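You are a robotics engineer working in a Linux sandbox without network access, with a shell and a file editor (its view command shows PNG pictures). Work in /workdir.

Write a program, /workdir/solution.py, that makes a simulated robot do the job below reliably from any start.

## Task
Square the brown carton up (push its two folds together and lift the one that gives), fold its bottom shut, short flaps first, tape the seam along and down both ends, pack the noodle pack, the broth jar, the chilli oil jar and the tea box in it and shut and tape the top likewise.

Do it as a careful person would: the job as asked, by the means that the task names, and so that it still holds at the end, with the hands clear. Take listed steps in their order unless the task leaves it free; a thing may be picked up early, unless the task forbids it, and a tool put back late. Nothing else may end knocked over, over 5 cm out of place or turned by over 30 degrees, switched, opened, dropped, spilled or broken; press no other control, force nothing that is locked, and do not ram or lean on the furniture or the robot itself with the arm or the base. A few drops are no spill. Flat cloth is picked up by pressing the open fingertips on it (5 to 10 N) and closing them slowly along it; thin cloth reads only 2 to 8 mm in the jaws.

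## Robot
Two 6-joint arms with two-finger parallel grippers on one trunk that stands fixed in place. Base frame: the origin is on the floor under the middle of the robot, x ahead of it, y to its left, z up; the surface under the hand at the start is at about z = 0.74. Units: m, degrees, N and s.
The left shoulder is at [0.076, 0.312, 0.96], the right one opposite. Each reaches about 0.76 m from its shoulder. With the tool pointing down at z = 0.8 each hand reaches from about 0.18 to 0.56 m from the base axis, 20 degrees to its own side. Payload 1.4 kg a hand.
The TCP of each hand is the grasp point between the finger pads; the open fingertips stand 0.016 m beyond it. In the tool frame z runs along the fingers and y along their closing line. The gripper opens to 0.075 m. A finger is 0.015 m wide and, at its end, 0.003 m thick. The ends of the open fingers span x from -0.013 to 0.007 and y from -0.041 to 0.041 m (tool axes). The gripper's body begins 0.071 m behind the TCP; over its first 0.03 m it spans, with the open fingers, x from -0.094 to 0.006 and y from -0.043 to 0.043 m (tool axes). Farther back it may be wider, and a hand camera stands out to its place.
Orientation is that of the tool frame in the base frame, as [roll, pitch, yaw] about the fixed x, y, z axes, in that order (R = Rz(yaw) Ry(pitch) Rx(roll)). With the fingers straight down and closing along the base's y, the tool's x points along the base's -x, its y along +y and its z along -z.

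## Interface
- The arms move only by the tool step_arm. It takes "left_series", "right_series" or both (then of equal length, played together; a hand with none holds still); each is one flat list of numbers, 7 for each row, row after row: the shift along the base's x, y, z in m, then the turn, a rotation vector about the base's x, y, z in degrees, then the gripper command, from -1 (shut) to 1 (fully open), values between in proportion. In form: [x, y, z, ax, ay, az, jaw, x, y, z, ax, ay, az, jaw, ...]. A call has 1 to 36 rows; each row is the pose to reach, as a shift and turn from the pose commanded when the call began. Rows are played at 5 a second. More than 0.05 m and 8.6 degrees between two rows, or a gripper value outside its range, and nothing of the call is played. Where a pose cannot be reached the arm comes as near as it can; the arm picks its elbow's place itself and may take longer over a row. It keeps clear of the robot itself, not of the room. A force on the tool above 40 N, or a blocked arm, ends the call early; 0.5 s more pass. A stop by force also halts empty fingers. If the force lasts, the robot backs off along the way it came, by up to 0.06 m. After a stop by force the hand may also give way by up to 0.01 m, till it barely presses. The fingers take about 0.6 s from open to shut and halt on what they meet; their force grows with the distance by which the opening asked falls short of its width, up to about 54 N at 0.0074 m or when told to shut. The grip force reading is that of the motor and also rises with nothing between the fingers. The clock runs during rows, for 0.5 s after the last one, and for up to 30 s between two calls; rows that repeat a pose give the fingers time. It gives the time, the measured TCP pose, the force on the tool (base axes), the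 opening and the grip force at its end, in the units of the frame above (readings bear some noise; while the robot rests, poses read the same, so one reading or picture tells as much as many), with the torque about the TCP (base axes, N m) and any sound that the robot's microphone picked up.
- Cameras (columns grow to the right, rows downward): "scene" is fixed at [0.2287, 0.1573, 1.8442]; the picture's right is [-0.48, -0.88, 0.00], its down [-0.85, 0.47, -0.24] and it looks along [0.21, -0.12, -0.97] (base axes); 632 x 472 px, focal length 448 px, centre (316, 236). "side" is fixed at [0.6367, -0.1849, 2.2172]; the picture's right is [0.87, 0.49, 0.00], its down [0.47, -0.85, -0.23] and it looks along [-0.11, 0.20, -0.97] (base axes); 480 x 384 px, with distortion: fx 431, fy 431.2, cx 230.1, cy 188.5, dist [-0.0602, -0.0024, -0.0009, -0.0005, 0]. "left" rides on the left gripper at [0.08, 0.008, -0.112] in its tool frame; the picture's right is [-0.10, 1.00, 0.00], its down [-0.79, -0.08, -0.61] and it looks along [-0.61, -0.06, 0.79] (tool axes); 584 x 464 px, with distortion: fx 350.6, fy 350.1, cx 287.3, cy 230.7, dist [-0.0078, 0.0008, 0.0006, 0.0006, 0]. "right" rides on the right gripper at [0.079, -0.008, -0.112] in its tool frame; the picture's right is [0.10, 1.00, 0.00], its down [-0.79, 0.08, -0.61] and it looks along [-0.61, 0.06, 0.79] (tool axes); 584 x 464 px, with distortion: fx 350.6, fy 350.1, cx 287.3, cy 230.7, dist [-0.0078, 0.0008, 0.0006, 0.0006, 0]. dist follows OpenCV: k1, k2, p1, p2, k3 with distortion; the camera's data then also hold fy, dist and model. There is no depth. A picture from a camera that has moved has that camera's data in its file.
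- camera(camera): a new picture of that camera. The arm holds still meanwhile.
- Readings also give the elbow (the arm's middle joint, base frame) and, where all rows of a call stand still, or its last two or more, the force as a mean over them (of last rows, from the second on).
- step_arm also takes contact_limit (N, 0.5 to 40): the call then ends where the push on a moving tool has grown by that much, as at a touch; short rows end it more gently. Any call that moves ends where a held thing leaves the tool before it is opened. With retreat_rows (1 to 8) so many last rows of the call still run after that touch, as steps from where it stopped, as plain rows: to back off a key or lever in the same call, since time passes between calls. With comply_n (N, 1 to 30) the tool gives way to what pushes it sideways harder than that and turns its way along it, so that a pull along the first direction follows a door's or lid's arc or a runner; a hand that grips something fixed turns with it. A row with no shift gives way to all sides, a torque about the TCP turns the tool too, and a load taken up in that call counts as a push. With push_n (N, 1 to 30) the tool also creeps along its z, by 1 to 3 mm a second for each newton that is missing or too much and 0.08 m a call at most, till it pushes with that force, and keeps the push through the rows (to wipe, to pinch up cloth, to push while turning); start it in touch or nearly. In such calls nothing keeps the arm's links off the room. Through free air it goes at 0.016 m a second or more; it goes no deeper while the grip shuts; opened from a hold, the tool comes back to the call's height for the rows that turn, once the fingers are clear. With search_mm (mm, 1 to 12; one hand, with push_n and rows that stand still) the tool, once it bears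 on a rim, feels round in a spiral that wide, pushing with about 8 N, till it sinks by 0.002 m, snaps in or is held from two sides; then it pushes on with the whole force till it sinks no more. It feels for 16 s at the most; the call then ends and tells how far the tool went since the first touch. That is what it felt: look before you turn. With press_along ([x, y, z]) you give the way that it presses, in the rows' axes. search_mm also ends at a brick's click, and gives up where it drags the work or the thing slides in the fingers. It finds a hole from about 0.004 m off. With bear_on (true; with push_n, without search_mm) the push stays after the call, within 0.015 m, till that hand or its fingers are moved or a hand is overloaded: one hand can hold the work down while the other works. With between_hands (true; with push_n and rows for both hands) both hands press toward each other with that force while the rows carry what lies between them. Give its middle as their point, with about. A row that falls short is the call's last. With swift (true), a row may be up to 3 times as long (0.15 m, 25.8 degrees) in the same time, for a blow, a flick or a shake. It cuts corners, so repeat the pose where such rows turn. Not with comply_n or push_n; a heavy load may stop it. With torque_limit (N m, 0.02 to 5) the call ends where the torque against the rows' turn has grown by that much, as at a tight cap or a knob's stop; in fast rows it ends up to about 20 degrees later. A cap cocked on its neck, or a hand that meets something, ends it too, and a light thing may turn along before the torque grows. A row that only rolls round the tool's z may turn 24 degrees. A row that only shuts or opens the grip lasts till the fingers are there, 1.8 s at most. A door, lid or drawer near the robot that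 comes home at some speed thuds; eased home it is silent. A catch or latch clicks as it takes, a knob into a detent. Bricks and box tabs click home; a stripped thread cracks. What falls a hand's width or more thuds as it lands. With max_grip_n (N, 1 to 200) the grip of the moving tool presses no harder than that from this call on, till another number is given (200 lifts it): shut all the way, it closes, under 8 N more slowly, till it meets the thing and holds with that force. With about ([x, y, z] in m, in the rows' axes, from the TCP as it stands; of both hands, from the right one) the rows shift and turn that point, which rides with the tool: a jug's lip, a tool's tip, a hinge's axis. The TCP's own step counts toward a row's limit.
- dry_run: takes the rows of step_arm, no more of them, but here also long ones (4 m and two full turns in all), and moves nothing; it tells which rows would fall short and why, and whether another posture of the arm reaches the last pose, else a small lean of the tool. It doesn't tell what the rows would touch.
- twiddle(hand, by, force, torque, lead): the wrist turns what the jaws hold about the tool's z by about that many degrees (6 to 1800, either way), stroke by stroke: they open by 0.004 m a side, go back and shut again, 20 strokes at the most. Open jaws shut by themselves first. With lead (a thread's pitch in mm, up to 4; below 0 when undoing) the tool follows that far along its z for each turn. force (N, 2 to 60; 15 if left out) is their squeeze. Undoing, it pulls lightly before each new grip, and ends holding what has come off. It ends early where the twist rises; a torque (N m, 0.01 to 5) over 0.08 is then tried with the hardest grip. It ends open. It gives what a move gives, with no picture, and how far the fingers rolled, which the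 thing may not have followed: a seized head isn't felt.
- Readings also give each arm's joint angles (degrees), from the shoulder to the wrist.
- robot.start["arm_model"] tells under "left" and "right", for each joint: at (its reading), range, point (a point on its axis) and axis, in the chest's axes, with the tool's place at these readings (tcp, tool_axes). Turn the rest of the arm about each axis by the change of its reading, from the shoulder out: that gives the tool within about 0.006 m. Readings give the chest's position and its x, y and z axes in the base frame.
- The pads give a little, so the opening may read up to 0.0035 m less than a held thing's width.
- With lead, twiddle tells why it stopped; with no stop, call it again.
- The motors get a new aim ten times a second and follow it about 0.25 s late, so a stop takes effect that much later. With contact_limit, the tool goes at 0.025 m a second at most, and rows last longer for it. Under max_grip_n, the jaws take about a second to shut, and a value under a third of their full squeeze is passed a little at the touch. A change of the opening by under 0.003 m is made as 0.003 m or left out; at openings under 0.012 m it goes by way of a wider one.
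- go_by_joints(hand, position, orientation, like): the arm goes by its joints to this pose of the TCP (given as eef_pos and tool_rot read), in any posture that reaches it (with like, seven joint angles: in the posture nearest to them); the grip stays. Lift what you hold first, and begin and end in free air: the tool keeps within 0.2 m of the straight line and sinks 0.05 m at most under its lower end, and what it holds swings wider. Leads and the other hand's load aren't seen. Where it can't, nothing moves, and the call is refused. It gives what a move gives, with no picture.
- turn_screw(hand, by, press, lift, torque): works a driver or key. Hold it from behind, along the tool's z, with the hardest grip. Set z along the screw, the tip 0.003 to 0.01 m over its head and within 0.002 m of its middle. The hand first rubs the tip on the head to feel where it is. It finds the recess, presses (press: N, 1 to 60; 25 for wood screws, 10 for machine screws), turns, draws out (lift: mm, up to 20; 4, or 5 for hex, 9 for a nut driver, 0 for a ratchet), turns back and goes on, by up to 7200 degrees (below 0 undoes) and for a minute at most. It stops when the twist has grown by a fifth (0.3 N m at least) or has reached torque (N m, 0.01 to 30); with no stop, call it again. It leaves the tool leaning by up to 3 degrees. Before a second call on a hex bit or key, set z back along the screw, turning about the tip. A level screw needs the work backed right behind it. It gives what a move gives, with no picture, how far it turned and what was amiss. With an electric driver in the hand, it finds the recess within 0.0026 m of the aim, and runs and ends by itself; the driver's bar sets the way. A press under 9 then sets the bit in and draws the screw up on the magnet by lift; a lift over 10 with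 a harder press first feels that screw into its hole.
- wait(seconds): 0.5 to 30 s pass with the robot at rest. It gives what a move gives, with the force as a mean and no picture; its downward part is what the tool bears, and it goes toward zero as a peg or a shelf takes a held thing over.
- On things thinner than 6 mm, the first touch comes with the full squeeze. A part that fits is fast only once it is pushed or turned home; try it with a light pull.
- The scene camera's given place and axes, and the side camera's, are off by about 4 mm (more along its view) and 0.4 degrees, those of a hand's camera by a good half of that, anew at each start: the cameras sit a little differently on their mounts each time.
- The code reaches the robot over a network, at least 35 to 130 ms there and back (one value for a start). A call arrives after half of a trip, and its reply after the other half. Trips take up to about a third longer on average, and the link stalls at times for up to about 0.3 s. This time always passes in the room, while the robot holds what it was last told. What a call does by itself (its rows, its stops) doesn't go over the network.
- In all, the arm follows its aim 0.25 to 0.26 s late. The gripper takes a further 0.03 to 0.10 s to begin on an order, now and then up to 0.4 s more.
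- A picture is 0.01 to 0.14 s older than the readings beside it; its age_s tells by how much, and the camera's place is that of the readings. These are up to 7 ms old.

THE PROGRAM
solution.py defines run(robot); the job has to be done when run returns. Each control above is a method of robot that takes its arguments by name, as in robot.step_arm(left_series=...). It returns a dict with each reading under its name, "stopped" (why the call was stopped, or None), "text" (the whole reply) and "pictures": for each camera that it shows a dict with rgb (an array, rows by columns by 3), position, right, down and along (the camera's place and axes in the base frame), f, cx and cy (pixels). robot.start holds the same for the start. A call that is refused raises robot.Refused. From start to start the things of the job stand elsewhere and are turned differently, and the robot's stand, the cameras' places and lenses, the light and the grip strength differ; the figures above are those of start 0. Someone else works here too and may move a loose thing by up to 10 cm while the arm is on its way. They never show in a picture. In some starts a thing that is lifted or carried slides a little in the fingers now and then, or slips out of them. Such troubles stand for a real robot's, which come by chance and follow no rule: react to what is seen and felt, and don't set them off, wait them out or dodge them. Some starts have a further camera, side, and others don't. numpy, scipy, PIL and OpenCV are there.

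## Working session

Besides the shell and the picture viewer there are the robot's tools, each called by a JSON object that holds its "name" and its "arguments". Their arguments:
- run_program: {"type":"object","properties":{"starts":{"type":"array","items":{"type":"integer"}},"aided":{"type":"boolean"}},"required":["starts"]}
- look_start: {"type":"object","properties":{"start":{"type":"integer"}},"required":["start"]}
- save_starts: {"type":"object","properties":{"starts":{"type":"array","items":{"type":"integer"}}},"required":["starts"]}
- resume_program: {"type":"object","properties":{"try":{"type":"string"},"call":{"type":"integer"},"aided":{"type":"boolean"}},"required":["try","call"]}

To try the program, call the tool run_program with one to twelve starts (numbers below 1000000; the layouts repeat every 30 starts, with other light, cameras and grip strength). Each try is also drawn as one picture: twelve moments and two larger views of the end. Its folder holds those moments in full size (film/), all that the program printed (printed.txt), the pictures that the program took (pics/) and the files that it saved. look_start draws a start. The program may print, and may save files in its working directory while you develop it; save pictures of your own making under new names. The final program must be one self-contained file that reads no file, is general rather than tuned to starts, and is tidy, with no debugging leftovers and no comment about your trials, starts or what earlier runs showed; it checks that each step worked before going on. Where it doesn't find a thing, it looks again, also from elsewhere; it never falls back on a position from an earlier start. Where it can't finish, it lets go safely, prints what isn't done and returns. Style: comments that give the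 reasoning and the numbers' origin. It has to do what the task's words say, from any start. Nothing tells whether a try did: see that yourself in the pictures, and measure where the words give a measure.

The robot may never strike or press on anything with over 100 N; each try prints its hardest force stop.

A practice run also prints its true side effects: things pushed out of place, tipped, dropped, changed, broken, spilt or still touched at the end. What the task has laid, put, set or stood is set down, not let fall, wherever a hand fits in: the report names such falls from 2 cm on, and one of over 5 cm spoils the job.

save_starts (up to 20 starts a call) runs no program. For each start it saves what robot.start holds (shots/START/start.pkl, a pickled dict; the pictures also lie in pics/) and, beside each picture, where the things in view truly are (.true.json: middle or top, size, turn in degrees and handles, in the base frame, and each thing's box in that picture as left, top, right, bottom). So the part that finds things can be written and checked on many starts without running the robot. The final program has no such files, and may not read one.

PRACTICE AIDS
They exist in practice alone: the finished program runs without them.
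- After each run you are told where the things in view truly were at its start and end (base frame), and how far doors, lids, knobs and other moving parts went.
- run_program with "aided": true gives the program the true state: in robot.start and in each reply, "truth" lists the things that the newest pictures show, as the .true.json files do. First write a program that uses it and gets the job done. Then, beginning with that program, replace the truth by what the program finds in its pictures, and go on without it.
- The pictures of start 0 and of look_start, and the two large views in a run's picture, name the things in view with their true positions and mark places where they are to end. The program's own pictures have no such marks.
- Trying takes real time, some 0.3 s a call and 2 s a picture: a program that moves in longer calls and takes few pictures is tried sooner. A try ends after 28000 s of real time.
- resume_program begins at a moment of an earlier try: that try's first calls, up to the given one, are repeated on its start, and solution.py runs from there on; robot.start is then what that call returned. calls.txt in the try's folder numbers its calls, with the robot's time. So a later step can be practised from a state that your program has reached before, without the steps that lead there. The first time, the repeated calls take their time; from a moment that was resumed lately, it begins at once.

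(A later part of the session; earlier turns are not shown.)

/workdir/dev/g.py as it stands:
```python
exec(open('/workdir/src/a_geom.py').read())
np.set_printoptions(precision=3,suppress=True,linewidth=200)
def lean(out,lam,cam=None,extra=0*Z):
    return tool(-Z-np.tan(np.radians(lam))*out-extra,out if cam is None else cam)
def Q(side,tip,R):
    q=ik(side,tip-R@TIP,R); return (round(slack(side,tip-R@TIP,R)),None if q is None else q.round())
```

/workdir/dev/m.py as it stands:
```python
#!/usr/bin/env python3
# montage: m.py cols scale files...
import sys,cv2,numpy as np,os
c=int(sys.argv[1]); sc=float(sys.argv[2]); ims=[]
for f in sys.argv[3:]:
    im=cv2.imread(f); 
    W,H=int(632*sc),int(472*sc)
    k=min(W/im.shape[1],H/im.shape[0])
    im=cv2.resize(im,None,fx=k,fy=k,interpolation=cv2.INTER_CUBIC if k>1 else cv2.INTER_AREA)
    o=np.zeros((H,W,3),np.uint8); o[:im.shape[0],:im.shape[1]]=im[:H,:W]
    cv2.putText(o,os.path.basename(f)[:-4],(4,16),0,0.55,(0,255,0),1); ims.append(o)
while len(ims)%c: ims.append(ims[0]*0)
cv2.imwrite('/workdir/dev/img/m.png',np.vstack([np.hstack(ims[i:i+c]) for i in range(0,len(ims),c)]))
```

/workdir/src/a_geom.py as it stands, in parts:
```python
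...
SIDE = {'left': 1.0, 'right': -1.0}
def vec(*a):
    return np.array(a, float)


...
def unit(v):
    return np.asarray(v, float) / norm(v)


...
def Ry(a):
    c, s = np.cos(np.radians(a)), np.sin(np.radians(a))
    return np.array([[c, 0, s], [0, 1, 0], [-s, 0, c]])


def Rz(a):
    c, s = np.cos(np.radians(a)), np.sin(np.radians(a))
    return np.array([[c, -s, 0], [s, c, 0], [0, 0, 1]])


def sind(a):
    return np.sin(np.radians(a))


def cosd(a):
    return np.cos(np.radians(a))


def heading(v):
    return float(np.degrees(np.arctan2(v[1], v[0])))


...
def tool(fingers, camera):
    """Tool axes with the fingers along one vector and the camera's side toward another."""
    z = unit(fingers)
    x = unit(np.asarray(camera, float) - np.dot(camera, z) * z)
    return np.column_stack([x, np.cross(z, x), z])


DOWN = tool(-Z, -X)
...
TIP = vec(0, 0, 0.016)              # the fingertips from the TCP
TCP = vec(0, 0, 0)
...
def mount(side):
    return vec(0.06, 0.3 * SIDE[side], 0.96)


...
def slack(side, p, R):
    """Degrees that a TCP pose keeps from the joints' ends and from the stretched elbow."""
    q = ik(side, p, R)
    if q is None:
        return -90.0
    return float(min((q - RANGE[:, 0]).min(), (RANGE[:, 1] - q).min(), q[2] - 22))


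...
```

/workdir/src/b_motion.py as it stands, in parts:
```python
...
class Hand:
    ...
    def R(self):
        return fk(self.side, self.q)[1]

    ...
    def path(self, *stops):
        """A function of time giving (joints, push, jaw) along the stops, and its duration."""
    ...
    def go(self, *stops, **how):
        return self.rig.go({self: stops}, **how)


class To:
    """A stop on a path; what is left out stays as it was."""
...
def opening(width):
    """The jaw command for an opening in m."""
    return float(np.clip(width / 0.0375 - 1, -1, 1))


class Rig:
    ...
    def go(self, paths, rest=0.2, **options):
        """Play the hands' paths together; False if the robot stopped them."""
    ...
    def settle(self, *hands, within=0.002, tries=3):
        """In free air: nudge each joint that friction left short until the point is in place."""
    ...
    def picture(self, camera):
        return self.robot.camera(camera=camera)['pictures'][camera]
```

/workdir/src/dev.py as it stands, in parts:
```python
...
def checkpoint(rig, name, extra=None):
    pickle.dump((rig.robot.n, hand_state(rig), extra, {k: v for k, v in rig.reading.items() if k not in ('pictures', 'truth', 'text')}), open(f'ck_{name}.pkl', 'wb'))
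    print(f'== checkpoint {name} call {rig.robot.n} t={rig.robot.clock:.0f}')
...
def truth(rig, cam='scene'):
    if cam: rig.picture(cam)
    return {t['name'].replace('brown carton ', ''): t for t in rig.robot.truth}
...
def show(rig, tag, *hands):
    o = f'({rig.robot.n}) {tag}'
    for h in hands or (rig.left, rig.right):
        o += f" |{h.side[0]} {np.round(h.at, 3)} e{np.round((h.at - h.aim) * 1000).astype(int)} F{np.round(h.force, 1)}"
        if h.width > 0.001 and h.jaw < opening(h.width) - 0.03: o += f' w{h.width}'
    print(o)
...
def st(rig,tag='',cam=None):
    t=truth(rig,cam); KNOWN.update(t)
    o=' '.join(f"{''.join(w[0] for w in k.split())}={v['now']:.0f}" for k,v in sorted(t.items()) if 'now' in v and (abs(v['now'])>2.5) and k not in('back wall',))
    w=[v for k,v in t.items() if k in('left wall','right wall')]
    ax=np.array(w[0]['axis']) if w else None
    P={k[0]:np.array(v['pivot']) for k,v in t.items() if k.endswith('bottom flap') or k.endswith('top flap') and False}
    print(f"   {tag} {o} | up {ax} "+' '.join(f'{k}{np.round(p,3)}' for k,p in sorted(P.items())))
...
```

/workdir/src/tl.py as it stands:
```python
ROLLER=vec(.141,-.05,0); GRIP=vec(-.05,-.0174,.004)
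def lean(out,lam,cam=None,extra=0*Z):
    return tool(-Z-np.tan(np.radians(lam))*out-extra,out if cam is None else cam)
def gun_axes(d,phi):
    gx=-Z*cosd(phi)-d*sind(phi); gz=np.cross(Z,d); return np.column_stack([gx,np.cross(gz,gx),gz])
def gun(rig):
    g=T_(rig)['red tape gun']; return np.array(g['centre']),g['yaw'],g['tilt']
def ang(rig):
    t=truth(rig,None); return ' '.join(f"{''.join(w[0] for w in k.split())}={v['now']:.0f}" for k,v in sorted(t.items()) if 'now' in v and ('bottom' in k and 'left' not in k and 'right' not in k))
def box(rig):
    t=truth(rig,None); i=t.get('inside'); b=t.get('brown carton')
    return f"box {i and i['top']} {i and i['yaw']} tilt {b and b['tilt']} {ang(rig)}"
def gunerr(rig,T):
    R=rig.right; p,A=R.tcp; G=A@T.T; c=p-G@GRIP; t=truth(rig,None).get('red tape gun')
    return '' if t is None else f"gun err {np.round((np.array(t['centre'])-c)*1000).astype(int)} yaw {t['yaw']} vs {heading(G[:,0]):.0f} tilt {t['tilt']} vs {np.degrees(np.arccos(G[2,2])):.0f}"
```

{"name": "resume_program", "arguments": {"try": "runs/037_start0", "call": 170, "aided": true}}

```text
start 0: the program ran to its end; ended at 419 s after 41 calls; force stops 0; side effects: kit gun is still touched; picture: runs/043_start0/film.png
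truly, at the start (base frame, m): brown carton middle [0.494, 0.032, 0.742], turned -79.0 degrees; noodle pack middle [0.526, 0.315, 0.761], turned 98.0 degrees; brown carton inside top [0.455, 0.024, 0.813], turned -79.0 degrees; broth jar middle [0.611, -0.252, 0.773], turned -84.0 degrees; chilli oil jar middle [0.682, -0.185, 0.769], turned -12.0 degrees; tea box middle [0.739, 0.296, 0.77], turned -172.0 degrees; red tape gun middle [0.588, -0.437, 0.769], turned -8.0 degrees; brown carton right bottom flap middle [0.453, -0.16, 0.744], turned to -0.0 degrees (shut 90.0, open 0.0); brown carton back bottom flap middle [0.441, -0.121, 0.751], turned to 0.0 degrees (shut 90.0, open 0.0)
truly, at the end (base frame, m): brown carton middle [0.445, -0.111, 0.856], turned -35.0 degrees; noodle pack middle [0.526, 0.315, 0.761], turned 98.0 degrees; brown carton inside top [0.486, -0.052, 0.896], turned -35.0 degrees; broth jar middle [0.611, -0.252, 0.773], turned -84.0 degrees; chilli oil jar middle [0.682, -0.185, 0.769], turned -12.0 degrees; tea box middle [0.739, 0.296, 0.77], turned -172.0 degrees; red tape gun middle [0.374, -0.239, 1.092], turned -55.0 degrees; brown carton left bottom flap middle [0.425, -0.012, 0.896], turned to 94.1 degrees (shut 90.0, open 0.0); brown carton back bottom flap middle [0.511, -0.026, 0.902], turned to 90.4 degrees (shut 90.0, open 0.0); brown carton front bottom flap middle [0.465, -0.082, 0.902], turned to 90.4 degrees (shut 90.0, open 0.0); brown carton left wall middle [0.396, 0.01, 0.856], turned to 87.3 degrees (shut 90.0, open 0.0); brown carton back wall middle [0.532, 0.003, 0.856], turned to 92.7 degrees (shut 90.0, open 0.0); brown carton right bottom flap middle [0.552, -0.096, 0.897], turned to 92.4 degrees (shut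 90.0, open 0.0); brown carton right wall middle [0.58, -0.117, 0.856], turned to 87.3 degrees (shut 90.0, open 0.0); brown carton left top flap middle [0.396, 0.01, 0.779], turned to -0.3 degrees (shut 90.0, open 0.0); brown carton right top flap middle [0.58, -0.117, 0.779], turned to 0.6 degrees (shut 90.0, open 0.0)
truly, parts that move: brown carton right bottom flap turns from 90 (shut) to 0 (open) degrees: -0 at the start, -0 to 92.4 on the way, 92.4 at the end; brown carton back bottom flap turns from 90 (shut) to 0 (open) degrees: 0 at the start, 0 to 90.4 on the way, 90.4 at the end; brown carton left bottom flap turns from 90 (shut) to 0 (open) degrees: 94.1 at the start, 94.1 to 94.6 on the way, 94.1 at the end; brown carton front bottom flap turns from 90 (shut) to 0 (open) degrees: 90.5 at the start, 90.4 to 90.5 on the way, 90.4 at the end; brown carton left wall turns from 90 (shut) to 0 (open) degrees: 87.3 at the start, 87.3 to 87.4 on the way, 87.3 at the end; brown carton back wall turns from 90 (shut) to 0 (open) degrees: 92.7 at the start, 92.7 to 92.7 on the way, 92.7 at the end; brown carton left top flap turns from 90 (shut) to 0 (open) degrees: -0.3 at the start, -0.3 to -0.3 on the way, -0.3 at the end; brown carton right wall turns from 90 (shut) to 0 (open) degrees: 87.3 at the start, 87.3 to 87.3 on the way, 87.3 at the end
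wall -142,-2,-55 F2.1,2.0|wall -140,-1,-55 F3.2,2.0|wall -139,-2,-54 F4.1,1.7|wall -138,-1,-54 F5.5,2.0|wall -136,-1,-54 F6.0,1.8|-136,-2,-38 F5.8,2.0 R|-135,-2,-19 F5.7,2.2|-135,-2,-14 F5.5,2.1|-135,-2,-6 F5.7,1.5 R|-135,-2,-3 F5.2,1.8|-131,0,11 F5.7,0.5 R|n -132,-0,9 F5.1,-2.1|land -127,1,16 F0.9,-6.0
t -136,-7,4 F1.3,-4.5|jump -88,-1,16 F0.2,-7.5 R|box [0.485, -0.052, 0.896] -35.0 tilt 90 bbf=90 fbf=90
t -37,0,20 F0.2,-7.7 R R|t -0,-0,23 F-0.2,-8.4 R|t 29,2,24 F-1.1,-8.4 R|t 59,-1,24 F-0.3,-8.0 R|t 86,-2,24 F1.5,-6.5 R|86,-2,24 F1.5,-6.5 R
== checkpoint top call 197 t=396
e 91,-3,25 F0.7,-4.5|e 98,-3,25 F0.5,-4.8 R|e 103,-4,25 F0.7,-4.9|e 120,-0,17 F-0.8,-4.5|under 118,-4,-0 F-6.6,-0.3 R
d 119,-2,-21 F-6.2,-1.3 R|d 120,-1,-45 F-6.6,-1.4 R|phi50 116,0,-40 F-6.2,-2.2|phi44 114,1,-40 F-5.5,-1.7 SNAP|off-92,-253,76 F-1.5,-2.5
box [0.486, -0.052, 0.896] -35.0 tilt None bbf=90 fbf=90
== checkpoint cut call 211 t=419
slack
```

```bash
cd /workdir && ls runs/043_start0/*.jpg; python3 dev/m.py 3 .95 runs/043_start0/*left.jpg
```

```text
runs/043_start0/c0175_left.jpg
runs/043_start0/c0191_left.jpg
runs/043_start0/c0210_left.jpg
runs/043_start0/c0211_scene.jpg
```

View /workdir/dev/img/m.png

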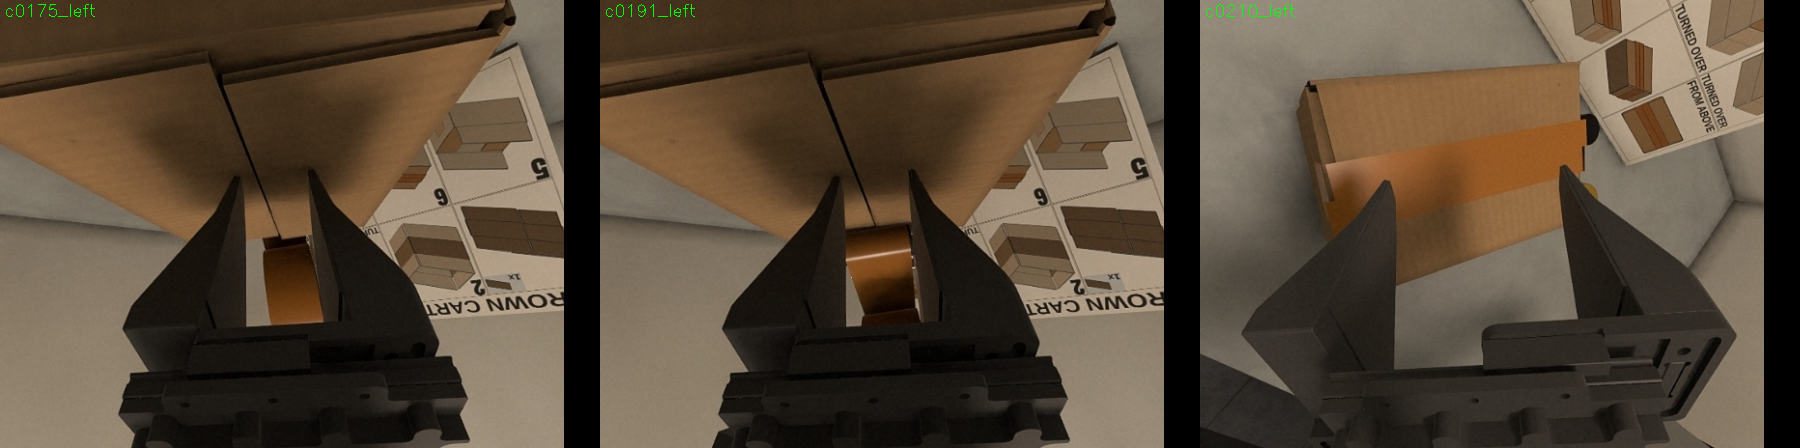

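```bash
cd /workdir
cat > dev/reach_clasp.py <<'EOF'
exec(open('/workdir/dev/g.py').read())
def clasp(side,rho,yaw,tau,flip=1):
    dn=Ry(rho)@-Z
    return Rz(yaw)@tool(-sind(tau)*SIDE[side]*Y+cosd(tau)*dn,-dn*flip)
def low(tip,R):
    P=[vec(x,y,z) for x in(-.094,.006) for y in(-.05,.05) for z in(-.087,-.117)]+[vec(.095,0,-.128),vec(-.044,0,-.18)]
    return min((tip+R@p)[2] for p in P)-.74
def ok(c,w,rho,yaw,tau,flip=1):
    o=[]
    for s in SIDE:
        tip=c+Rz(yaw)@Y*SIDE[s]*w; R=clasp(s,rho,yaw,tau,flip); o.append(slack(s,tip-R@TIP,R)); l=low(tip,R)
    return min(o),l
if __name__=='__main__':
  for w,name in((.113,'ends'),(.073,'sides')):
    for tau in (35,45,55,65):
        print(name,'tau',tau)
        for x in(.30,.35,.40,.45,.50):
            print('  x',x,' '.join('%4d'%ok(vec(x,0,.85),w,rho,0,tau)[0] for rho in(-90,-75,-60,-45,-30,-15,0,15,30,45)), '| low',[round(ok(vec(x,0,.815),w,r,0,tau)[1],3) for r in(-60,30)] if x==.3 else '')
  for w,yaws in((.113,(20,30,40,56)),(.073,(-34,-45,-60))):
    for yaw in yaws:
        b=max((ok(vec(.47,-.03,.86),w,rho,yaw,tau)[0],rho,tau) for rho in range(-90,31,10) for tau in(25,35,45,55,65)); print(w,yaw,b)
EOF
python3 dev/reach_clasp.py
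```

```text
ends tau 35
  x 0.3  -83  -63  -12    0   10   13   14   16   18   12 | low [np.float64(0.04), np.float64(0.065)]
  x 0.35  -60  -33    4   11   16   16   16   18   19    4 | low 
  x 0.4  -41  -14   15   19   18   18   18   19   13   -6 | low 
  x 0.45  -27   -2   22   20   19   19   19   20    2  -25 | low 
  x 0.5  -15    8   23   21   20   20   20   14  -90  -90 | low 
ends tau 45
  x 0.3  -72  -51  -11    2   11   18   18   19   21   18 | low [np.float64(0.029), np.float64(0.046)]
  x 0.35  -51  -26    6   14   20   20   20   21   22   10 | low 
  x 0.4  -34  -10   18   22   21   21   21   22   18    0 | low 
  x 0.45  -21    1   24   23   22   22   22   22    8  -13 | low 
  x 0.5   -9   11   25   24   23   23   23   19   -7  -90 | low 
ends tau 55
  x 0.3  -60  -37   -6    7   13   21   22   23   23   24 | low [np.float64(0.018), np.float64(0.027)]
  x 0.35  -41  -18    9   19   23   23   23   24   24   15 | low 
  x 0.4  -26   -4   20   25   24   24   24   24   24    6 | low 
  x 0.45  -14    6   26   25   25   24   24   25   14   -5 | low 
  x 0.5   -3   16   26   25   25   25   25   24    0  -90 | low 
ends tau 65
  x 0.3  -47  -26    0   13   18   23   23   22   22   22 | low [np.float64(0.007), np.float64(0.008)]
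  x 0.35  -31  -10   12   23   23   23   23   22   22   21 | low 
  x 0.4  -18    1   23   23   23   23   23   22   22   12 | low 
  x 0.45   -7   11   23   23   23   23   23   22   19    1 | low 
  x 0.5    2   21   23   23   23   23   23   22    7  -13 | low 
sides tau 35
  x 0.3  -72  -50   -6    2    4    3    4    6    9   13 | low [np.float64(0.04), np.float64(0.065)]
  x 0.35  -53  -28    7   11    8    7    8    9   12    7 | low 
  x 0.4  -37  -12   17   13   11   10   10   12   14   -4 | low 
  x 0.45  -24    0   19   15   13   12   12   13    5  -24 | low 
  x 0.5  -13    9   20   17   15   14   14   15  -90  -90 | low 
sides tau 45
  x 0.3  -66  -46  -12    4    7    6    6    7   10   13 | low [np.float64(0.029), np.float64(0.046)]
  x 0.35  -47  -25    4   13   11   10    9   10   12   15 | low 
  x 0.4  -32  -10   15   16   13   12   12   13   15    4 | low 
  x 0.45  -19    1   20   17   15   14   14   15   13   -9 | low 
  x 0.5   -8   11   21   18   17   16   15   16   -2  -90 | low 
sides tau 55
  x 0.3  -57  -38  -12    7    9    7    7    7    9   12 | low [np.float64(0.018), np.float64(0.027)]
  x 0.35  -39  -19    3   15   12   11   10   10   12   15 | low 
  x 0.4  -25   -6   15   17   15   13   12   13   14   13 | low 
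  x 0.45  -13    4   21   18   16   15   14   15   16    1 | low 
  x 0.5   -3   14   22   19   17   16   16   16    8  -90 | low 
sides tau 65
  x 0.3  -46  -30  -11    9    9    6    4    4    5    8 | low [np.float64(0.007), np.float64(0.008)]
  x 0.35  -30  -14    4   15   12   10    8    8    9   11 | low 
  x 0.4  -18   -1   16   17   14   12   11   11   12   14 | low 
  x 0.45   -7    8   21   18   16   14   13   13   14   12 | low 
  x 0.5    2   18   22   19   17   15   14   14   15   -3 | low 
0.113 20 (8.213667778414958, -70, 25)
0.113 30 (4.661441588501418, -70, 35)
0.113 40 (0.561668858985712, -70, 45)
0.113 56 (-13.687884820342077, -90, 35)
0.073 -34 (4.492506784690491, -70, 35)
0.073 -45 (1.4577426919515517, -70, 45)
0.073 -60 (-14.351706102939374, -90, 35)
```

```bash
cd /workdir && cat dev/sum.txt | cut -c1-220 | head -34; cat dev/lay.py | head -20
```

```text
-- 0 ['scene', 'right', 'left', 'side'] chest [-0.0001, 0.0001, 0.9601] L [0.2517, 0.4725, 1.0058] R [0.2724, -0.4505, 0.9611] [0.2287 0.1573 1.8442]
    brown carton {'centre': [0.494, 0.032, 0.742], 'size': [0.22, 0.091, 0.004], 'yaw': -79.0, 'foot_top_z': [0.74, 0.743]}
    noodle pack {'centre': [0.526, 0.315, 0.761], 'size': [0.115, 0.05, 0.042], 'yaw': 98.0, 'foot_top_z': [0.74, 0.782]}
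    brown carton inside {'top': [0.455, 0.024, 0.813], 'size': [0.208, 0.128], 'yaw': -79.0}
    broth jar {'centre': [0.611, -0.252, 0.773], 'size': [0.052, 0.052, 0.066], 'yaw': -84.0, 'foot_top_z': [0.74, 0.806]}
    chilli oil jar {'centre': [0.682, -0.185, 0.769], 'size': [0.044, 0.044, 0.058], 'yaw': -12.0, 'foot_top_z': [0.74, 0.798]}
    tea box {'centre': [0.739, 0.296, 0.77], 'size': [0.048, 0.048, 0.06], 'yaw': -172.0, 'foot_top_z': [0.74, 0.8]}
    red tape gun {'centre': [0.588, -0.437, 0.769], 'size': [0.307, 0.125, 0.058], 'yaw': -8.0, 'foot_top_z': [0.74, 0.798], 'handles': [[0.493, -0.442, 0.769]]}
    brown carton right bottom flap {'centre': [0.453, -0.16, 0.744], 'handles': [[0.422, -0.143, 0.743]], 'axis': [-0.19, 0.98, -0.03], 'pivot': [0.488, -0.153, 0.744], 'now': -0.0}
    brown carton back bottom flap {'centre': [0.441, -0.121, 0.751], 'handles': [[0.421, -0.161, 0.751]], 'axis': [0.19, -0.98, 0.0], 'pivot': [0.476, -0.114, 0.751], 'now': 0.0}
-- 1 ['scene', 'right', 'left', 'side'] chest [0.0001, -0.0, 0.9598] L [0.3263, 0.2648, 0.9858] R [0.3035, -0.3864, 0.9626] [0.7934 0.5502 1.696 ]
    brown carton {'centre': [0.444, 0.194, 0.742], 'size': [0.22, 0.091, 0.004], 'yaw': 22.0, 'foot_top_z': [0.74, 0.743]}
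    noodle pack {'centre': [0.727, 0.392, 0.761], 'size': [0.115, 0.05, 0.042], 'yaw': 137.0, 'foot_top_z': [0.74, 0.782]}
    brown carton inside {'top': [0.459, 0.157, 0.813], 'size': [0.208, 0.128], 'yaw': 22.0}
    broth jar {'centre': [0.602, -0.006, 0.773], 'size': [0.052, 0.052, 0.066], 'yaw': -91.0, 'foot_top_z': [0.74, 0.806]}
    chilli oil jar {'centre': [0.483, -0.045, 0.769], 'size': [0.044, 0.044, 0.058], 'yaw': -54.0, 'foot_top_z': [0.74, 0.798]}
    tea box {'centre': [0.422, 0.391, 0.77], 'size': [0.048, 0.048, 0.06], 'yaw': 138.0, 'foot_top_z': [0.74, 0.8]}
    brown carton left top flap {'centre': [0.378, 0.25, 0.748], 'handles': [[0.367, 0.276, 0.748]], 'axis': [-0.93, -0.38, -0.03], 'pivot': [0.391, 0.217, 0.748], 'now': 0.0}
    brown carton front top flap {'centre': [0.413, 0.269, 0.742], 'handles': [[0.403, 0.294, 0.742]], 'axis': [0.93, 0.38, 0.0], 'pivot': [0.427, 0.236, 0.742], 'now': 0.0}
    brown carton left wall {'centre': [0.407, 0.179, 0.748], 'axis': [0.38, -0.93, 0.0], 'pivot': [0.472, 0.205, 0.749], 'now': 2.0}
    red tape gun {'centre': [0.438, -0.26, 0.769], 'size': [0.307, 0.125, 0.058], 'yaw': 15.0, 'foot_top_z': [0.74, 0.798], 'handles': [[0.352, -0.3, 0.769]]}
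    brown carton left bottom flap {'centre': [0.436, 0.107, 0.748], 'handles': [[0.467, 0.09, 0.749]], 'axis': [0.93, 0.38, 0.03], 'pivot': [0.423, 0.14, 0.748], 'now': 0.0}
    brown carton front bottom flap {'centre': [0.475, 0.118, 0.742], 'handles': [[0.452, 0.08, 0.742]], 'axis': [-0.93, -0.38, 0.0], 'pivot': [0.461, 0.151, 0.742], 'now': 0.0}
    brown carton back top flap {'centre': [0.543, 0.322, 0.751], 'handles': [[0.533, 0.347, 0.751]], 'axis': [-0.93, -0.38, 0.0], 'pivot': [0.556, 0.289, 0.751], 'now': 0.0}
    brown carton back wall {'centre': [0.574, 0.246, 0.751], 'axis': [0.38, -0.93, 0.0], 'pivot': [0.676, 0.288, 0.749], 'now': 178.0}
    brown carton back bottom flap {'centre': [0.604, 0.171, 0.751], 'handles': [[0.648, 0.159, 0.751]], 'axis': [0.93, 0.38, 0.0], 'pivot': [0.591, 0.204, 0.751], 'now': 0.0}
    brown carton right bottom flap {'centre': [0.64, 0.19, 0.744], 'handles': [[0.629, 0.156, 0.743]], 'axis': [-0.93, -0.38, -0.03], 'pivot': [0.627, 0.223, 0.744], 'now': -0.0}
-- 2 ['scene', 'right', 'left', 'side'] chest [0.0002, -0.0001, 0.9599] L [0.2822, 0.1785, 1.0062] R [0.3197, -0.0873, 0.9646] [-0.0065  0.5704  1.4965]
    noodle pack {'centre': [0.349, 0.302, 0.761], 'size': [0.115, 0.05, 0.042], 'yaw': -29.0, 'foot_top_z': [0.74, 0.782]}
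    brown carton inside {'top': [0.525, 0.132, 0.813], 'size': [0.208, 0.128], 'yaw': -168.0}
    broth jar {'centre': [0.391, -0.212, 0.773], 'size': [0.052, 0.052, 0.066], 'yaw': 45.0, 'foot_top_z': [0.74, 0.806]}
    chilli oil jar {'centre': [0.572, -0.156, 0.769], 'size': [0.044, 0.044, 0.058], 'yaw': 159.0, 'foot_top_z': [0.74, 0.798]}
    tea box {'centre': [0.475, 0.293, 0.77], 'size': [0.048, 0.048, 0.06], 'yaw': -59.0, 'foot_top_z': [0.74, 0.8]}
    brown carton right top flap {'centre': [0.372, -0.019, 0.744], 'handles': [[0.377, -0.046, 0.744]], 'axis': [-0.98, -0.2, 0.03], 'pivot': [0.365, 0.016, 0.744], 'now': -0.0}
import json,pickle,glob,numpy as np,cv2
def truth(s):
    T={}
    for f in glob.glob(f'shots/{s}/pics/*.true.json'):
        for t in json.load(open(f))['things']: T[t['name']]=t
    return T
def proj(p,P):
    d=P-p['position']; x=d@p['right']; y=d@p['down']; z=d@p['along']
    x=x/z;y=y/z
    if 'dist' in p:
        k1,k2,p1,p2,k3=p['dist']; r=x*x+y*y; g=1+k1*r+k2*r*r+k3*r**3
        x,y=x*g+2*p1*x*y+p2*(r+2*x*x), y*g+p1*(r+2*y*y)+2*p2*x*y
    return np.stack([p['f']*x+p['cx'],p.get('fy',p['f'])*y+p['cy']],-1)
def top(p,z=0.745,res=0.003,x0=1.05,x1=0.1,y0=0.7,y1=-0.7):
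    X,Y=np.meshgrid(np.arange(x0,x1,-res),np.arange(y0,y1,-res),indexing='ij')
    uv=proj(p,np.stack([X,Y,X*0+z],-1)).astype(np.float32)
    return cv2.remap(p['rgb'][:,:,::-1].copy(),uv[...,0],uv[...,1],cv2.INTER_CUBIC)
if __name__=='__main__':
  for k in range(2):
    ims=[]
```

View /workdir/dev/img/lay0.png

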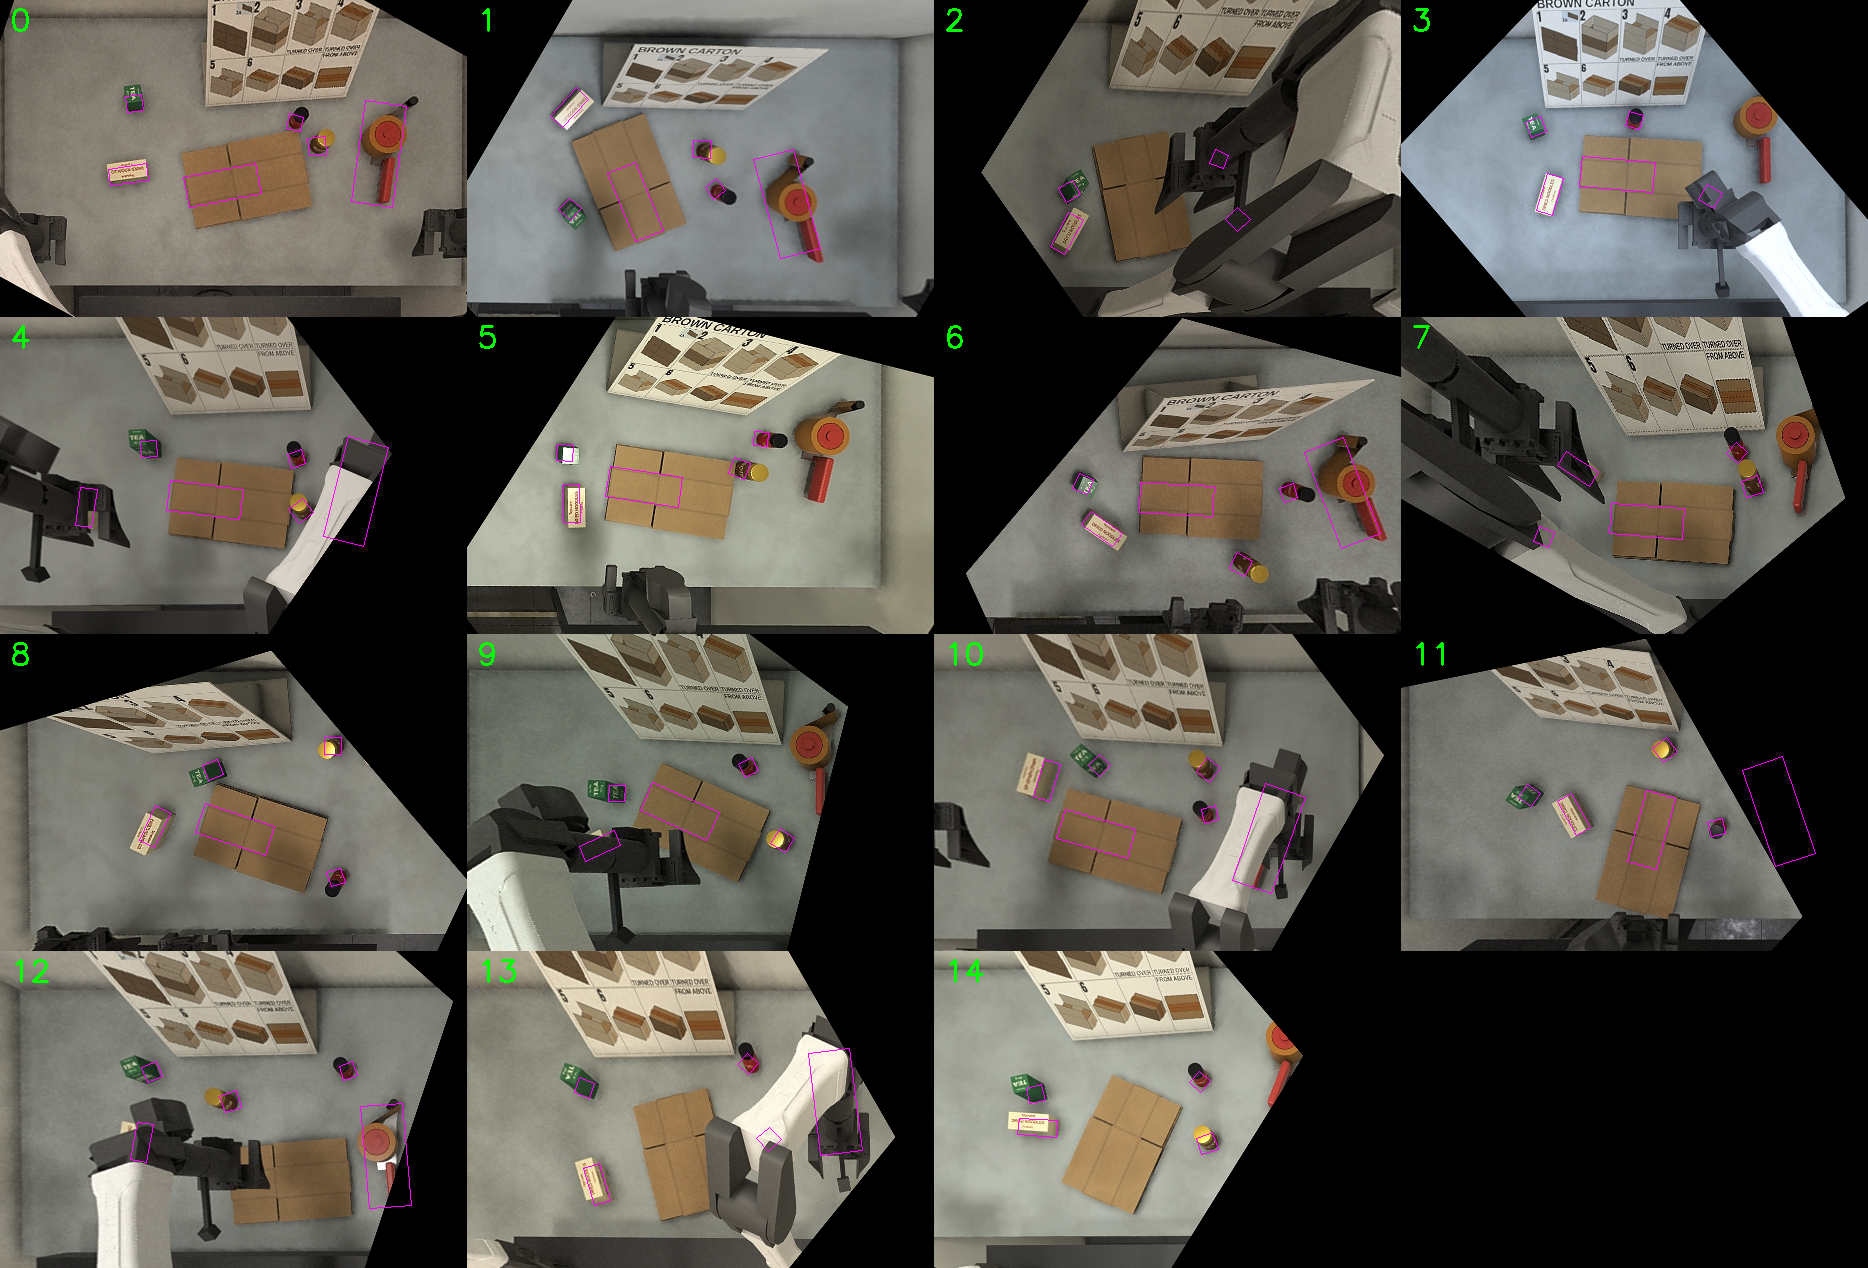

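```bash
cd /workdir && python3 - <<'EOF'
import sys; sys.path.insert(0,'dev'); from lay import *
o=[]
for s in range(30):
    i=truth(s)['brown carton inside']; a=np.radians(i['yaw']); u=np.array([np.cos(a),np.sin(a)]); c=np.array(i['top'][:2])+.039*np.array([-u[1],u[0]])+.07*u
    o.append(f"{s}:({c[0]:.2f},{c[1]:.2f}){(i['yaw']+270)%360-180:.0f}")
print(' '.join(o))
EOF
cat > src/f1.py <<'EOF'
def clasp(h,rho,tau=55):
    dn=Ry(rho)@-Z
    return tool(-sind(tau)*SIDE[h.side]*Y+cosd(tau)*dn,-dn)
def roll(rig,c0,c1,top,r0,first,F=5):
    H=(rig.left,rig.right); out={h:SIDE[h.side]*Y for h in H}
    rig.go({h:[To(c0+out[h]*.17+.06*Z,clasp(h,r0),jaw=opening(.055),by_joints=True),To(c0+out[h]*.15)] for h in H}); rig.settle(*H)
    rig.go({h:[To(c0+out[h]*.113,speed=.04),To(push=-F*out[h])] for h in H},rest=.6); show(rig,'clasp'); truth(rig); print(box(rig))
    for k,z in ((0,(top+c0[2])/2),(.33,top),(.66,top),(1,c1[2]+.012)):
        c=c0+(c1-c0)*k; c[2]=z
        rig.go({h:[To(c+out[h]*.113,clasp(h,r0+90*k),push=-F*out[h],speed=.08,spin=20)] for h in H},rest=0); print(k,box(rig))
    rig.go({h:[To(c1+out[h]*.113-.008*Z,speed=.03)] for h in H},rest=.4); show(rig,'down'); truth(rig); print(box(rig))
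    rig.go({h:[To(push=0*Z),To(c1+out[h]*.15,speed=.04)] for h in H})
def main(rig, extra):
    L,R=H=rig.left,rig.right; C,d,T=extra; n=np.cross(d,Z)
    G=Rz(-95); p=vec(.31,-.41,.773); R.point=TCP
    R.go(To(p+.12*Z,G@T,by_joints=True),To(p+.02*Z),To(p,speed=.04),rest=.2); show(rig,'park',R); R.load=(0,TCP); R.go(To(jaw=1),rest=.8); R.go(To(p+.1*Z)); R.point=TIP; L.point=TIP
    c=C*[1,1,0]+.865*Z
    def spot(h,a,gap=0):
        d=Rz(a)@X*SIDE[h.side]; return c+d*(.116+gap)+np.cross(d,Z)*.05
    ori=lambda h:tool(-Z+.35*unit((c-mount(h.side))*[1,1,0]),mount(h.side)-c)
    a0=heading(d)
    rig.go({h:[To(spot(h,a0,.03)+.1*Z,ori(h),jaw=-1,by_joints=True),To(spot(h,a0,.03))] for h in H}); rig.settle(*H)
    rig.go({h:[To(spot(h,a),speed=.05) for a in np.linspace(a0,90,6)] for h in H},rest=.4); show(rig,'turned'); truth(rig); print(box(rig))
    rig.go({h:[To(spot(h,90,.05))] for h in H})
    checkpoint(rig,'turned',(c,T))
    roll(rig,c*[1,1,0]+.852*Z,vec(.40,0,.812),.895,-60,1)
    roll(rig,vec(.39,0,.812),vec(.335,0,.80),.85,-55,0)
    rig.go({h:[To(vec(.3,.33*SIDE[h.side],1.0),Ry(-15)@DOWN,by_joints=True)] for h in H})
    truth(rig); print(box(rig)); st(rig); checkpoint(rig,'upright',T)
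EOF
./mk tl.py,f1.py 043 cut && python3 dev/stub.py | tail -1
```

```text
0:(0.51,-0.04)11 1:(0.51,0.22)112 2:(0.46,0.08)-78 3:(0.52,-0.02)-5 4:(0.49,0.02)-7 5:(0.53,0.10)-9 6:(0.50,-0.10)-3 7:(0.43,-0.11)-4 8:(0.44,-0.07)-18 9:(0.49,-0.00)-24 10:(0.43,0.14)-16 11:(0.40,-0.03)-105 12:(0.36,-0.18)4 13:(0.44,0.06)-75 14:(0.46,0.14)-115 15:(0.48,0.02)25 16:(0.39,-0.01)-120 17:(0.46,-0.03)-110 18:(0.46,0.07)2 19:(0.49,-0.09)88 20:(0.46,0.02)-62 21:(0.37,-0.04)-32 22:(0.35,0.06)-123 23:(0.44,0.00)3 24:(0.43,-0.02)-94 25:(0.47,0.12)-61 26:(0.50,0.02)-11 27:(0.53,-0.00)17 28:(0.41,0.13)-105 29:(0.44,0.11)-10
resume 043_start0 211
slack 214r:-90
```

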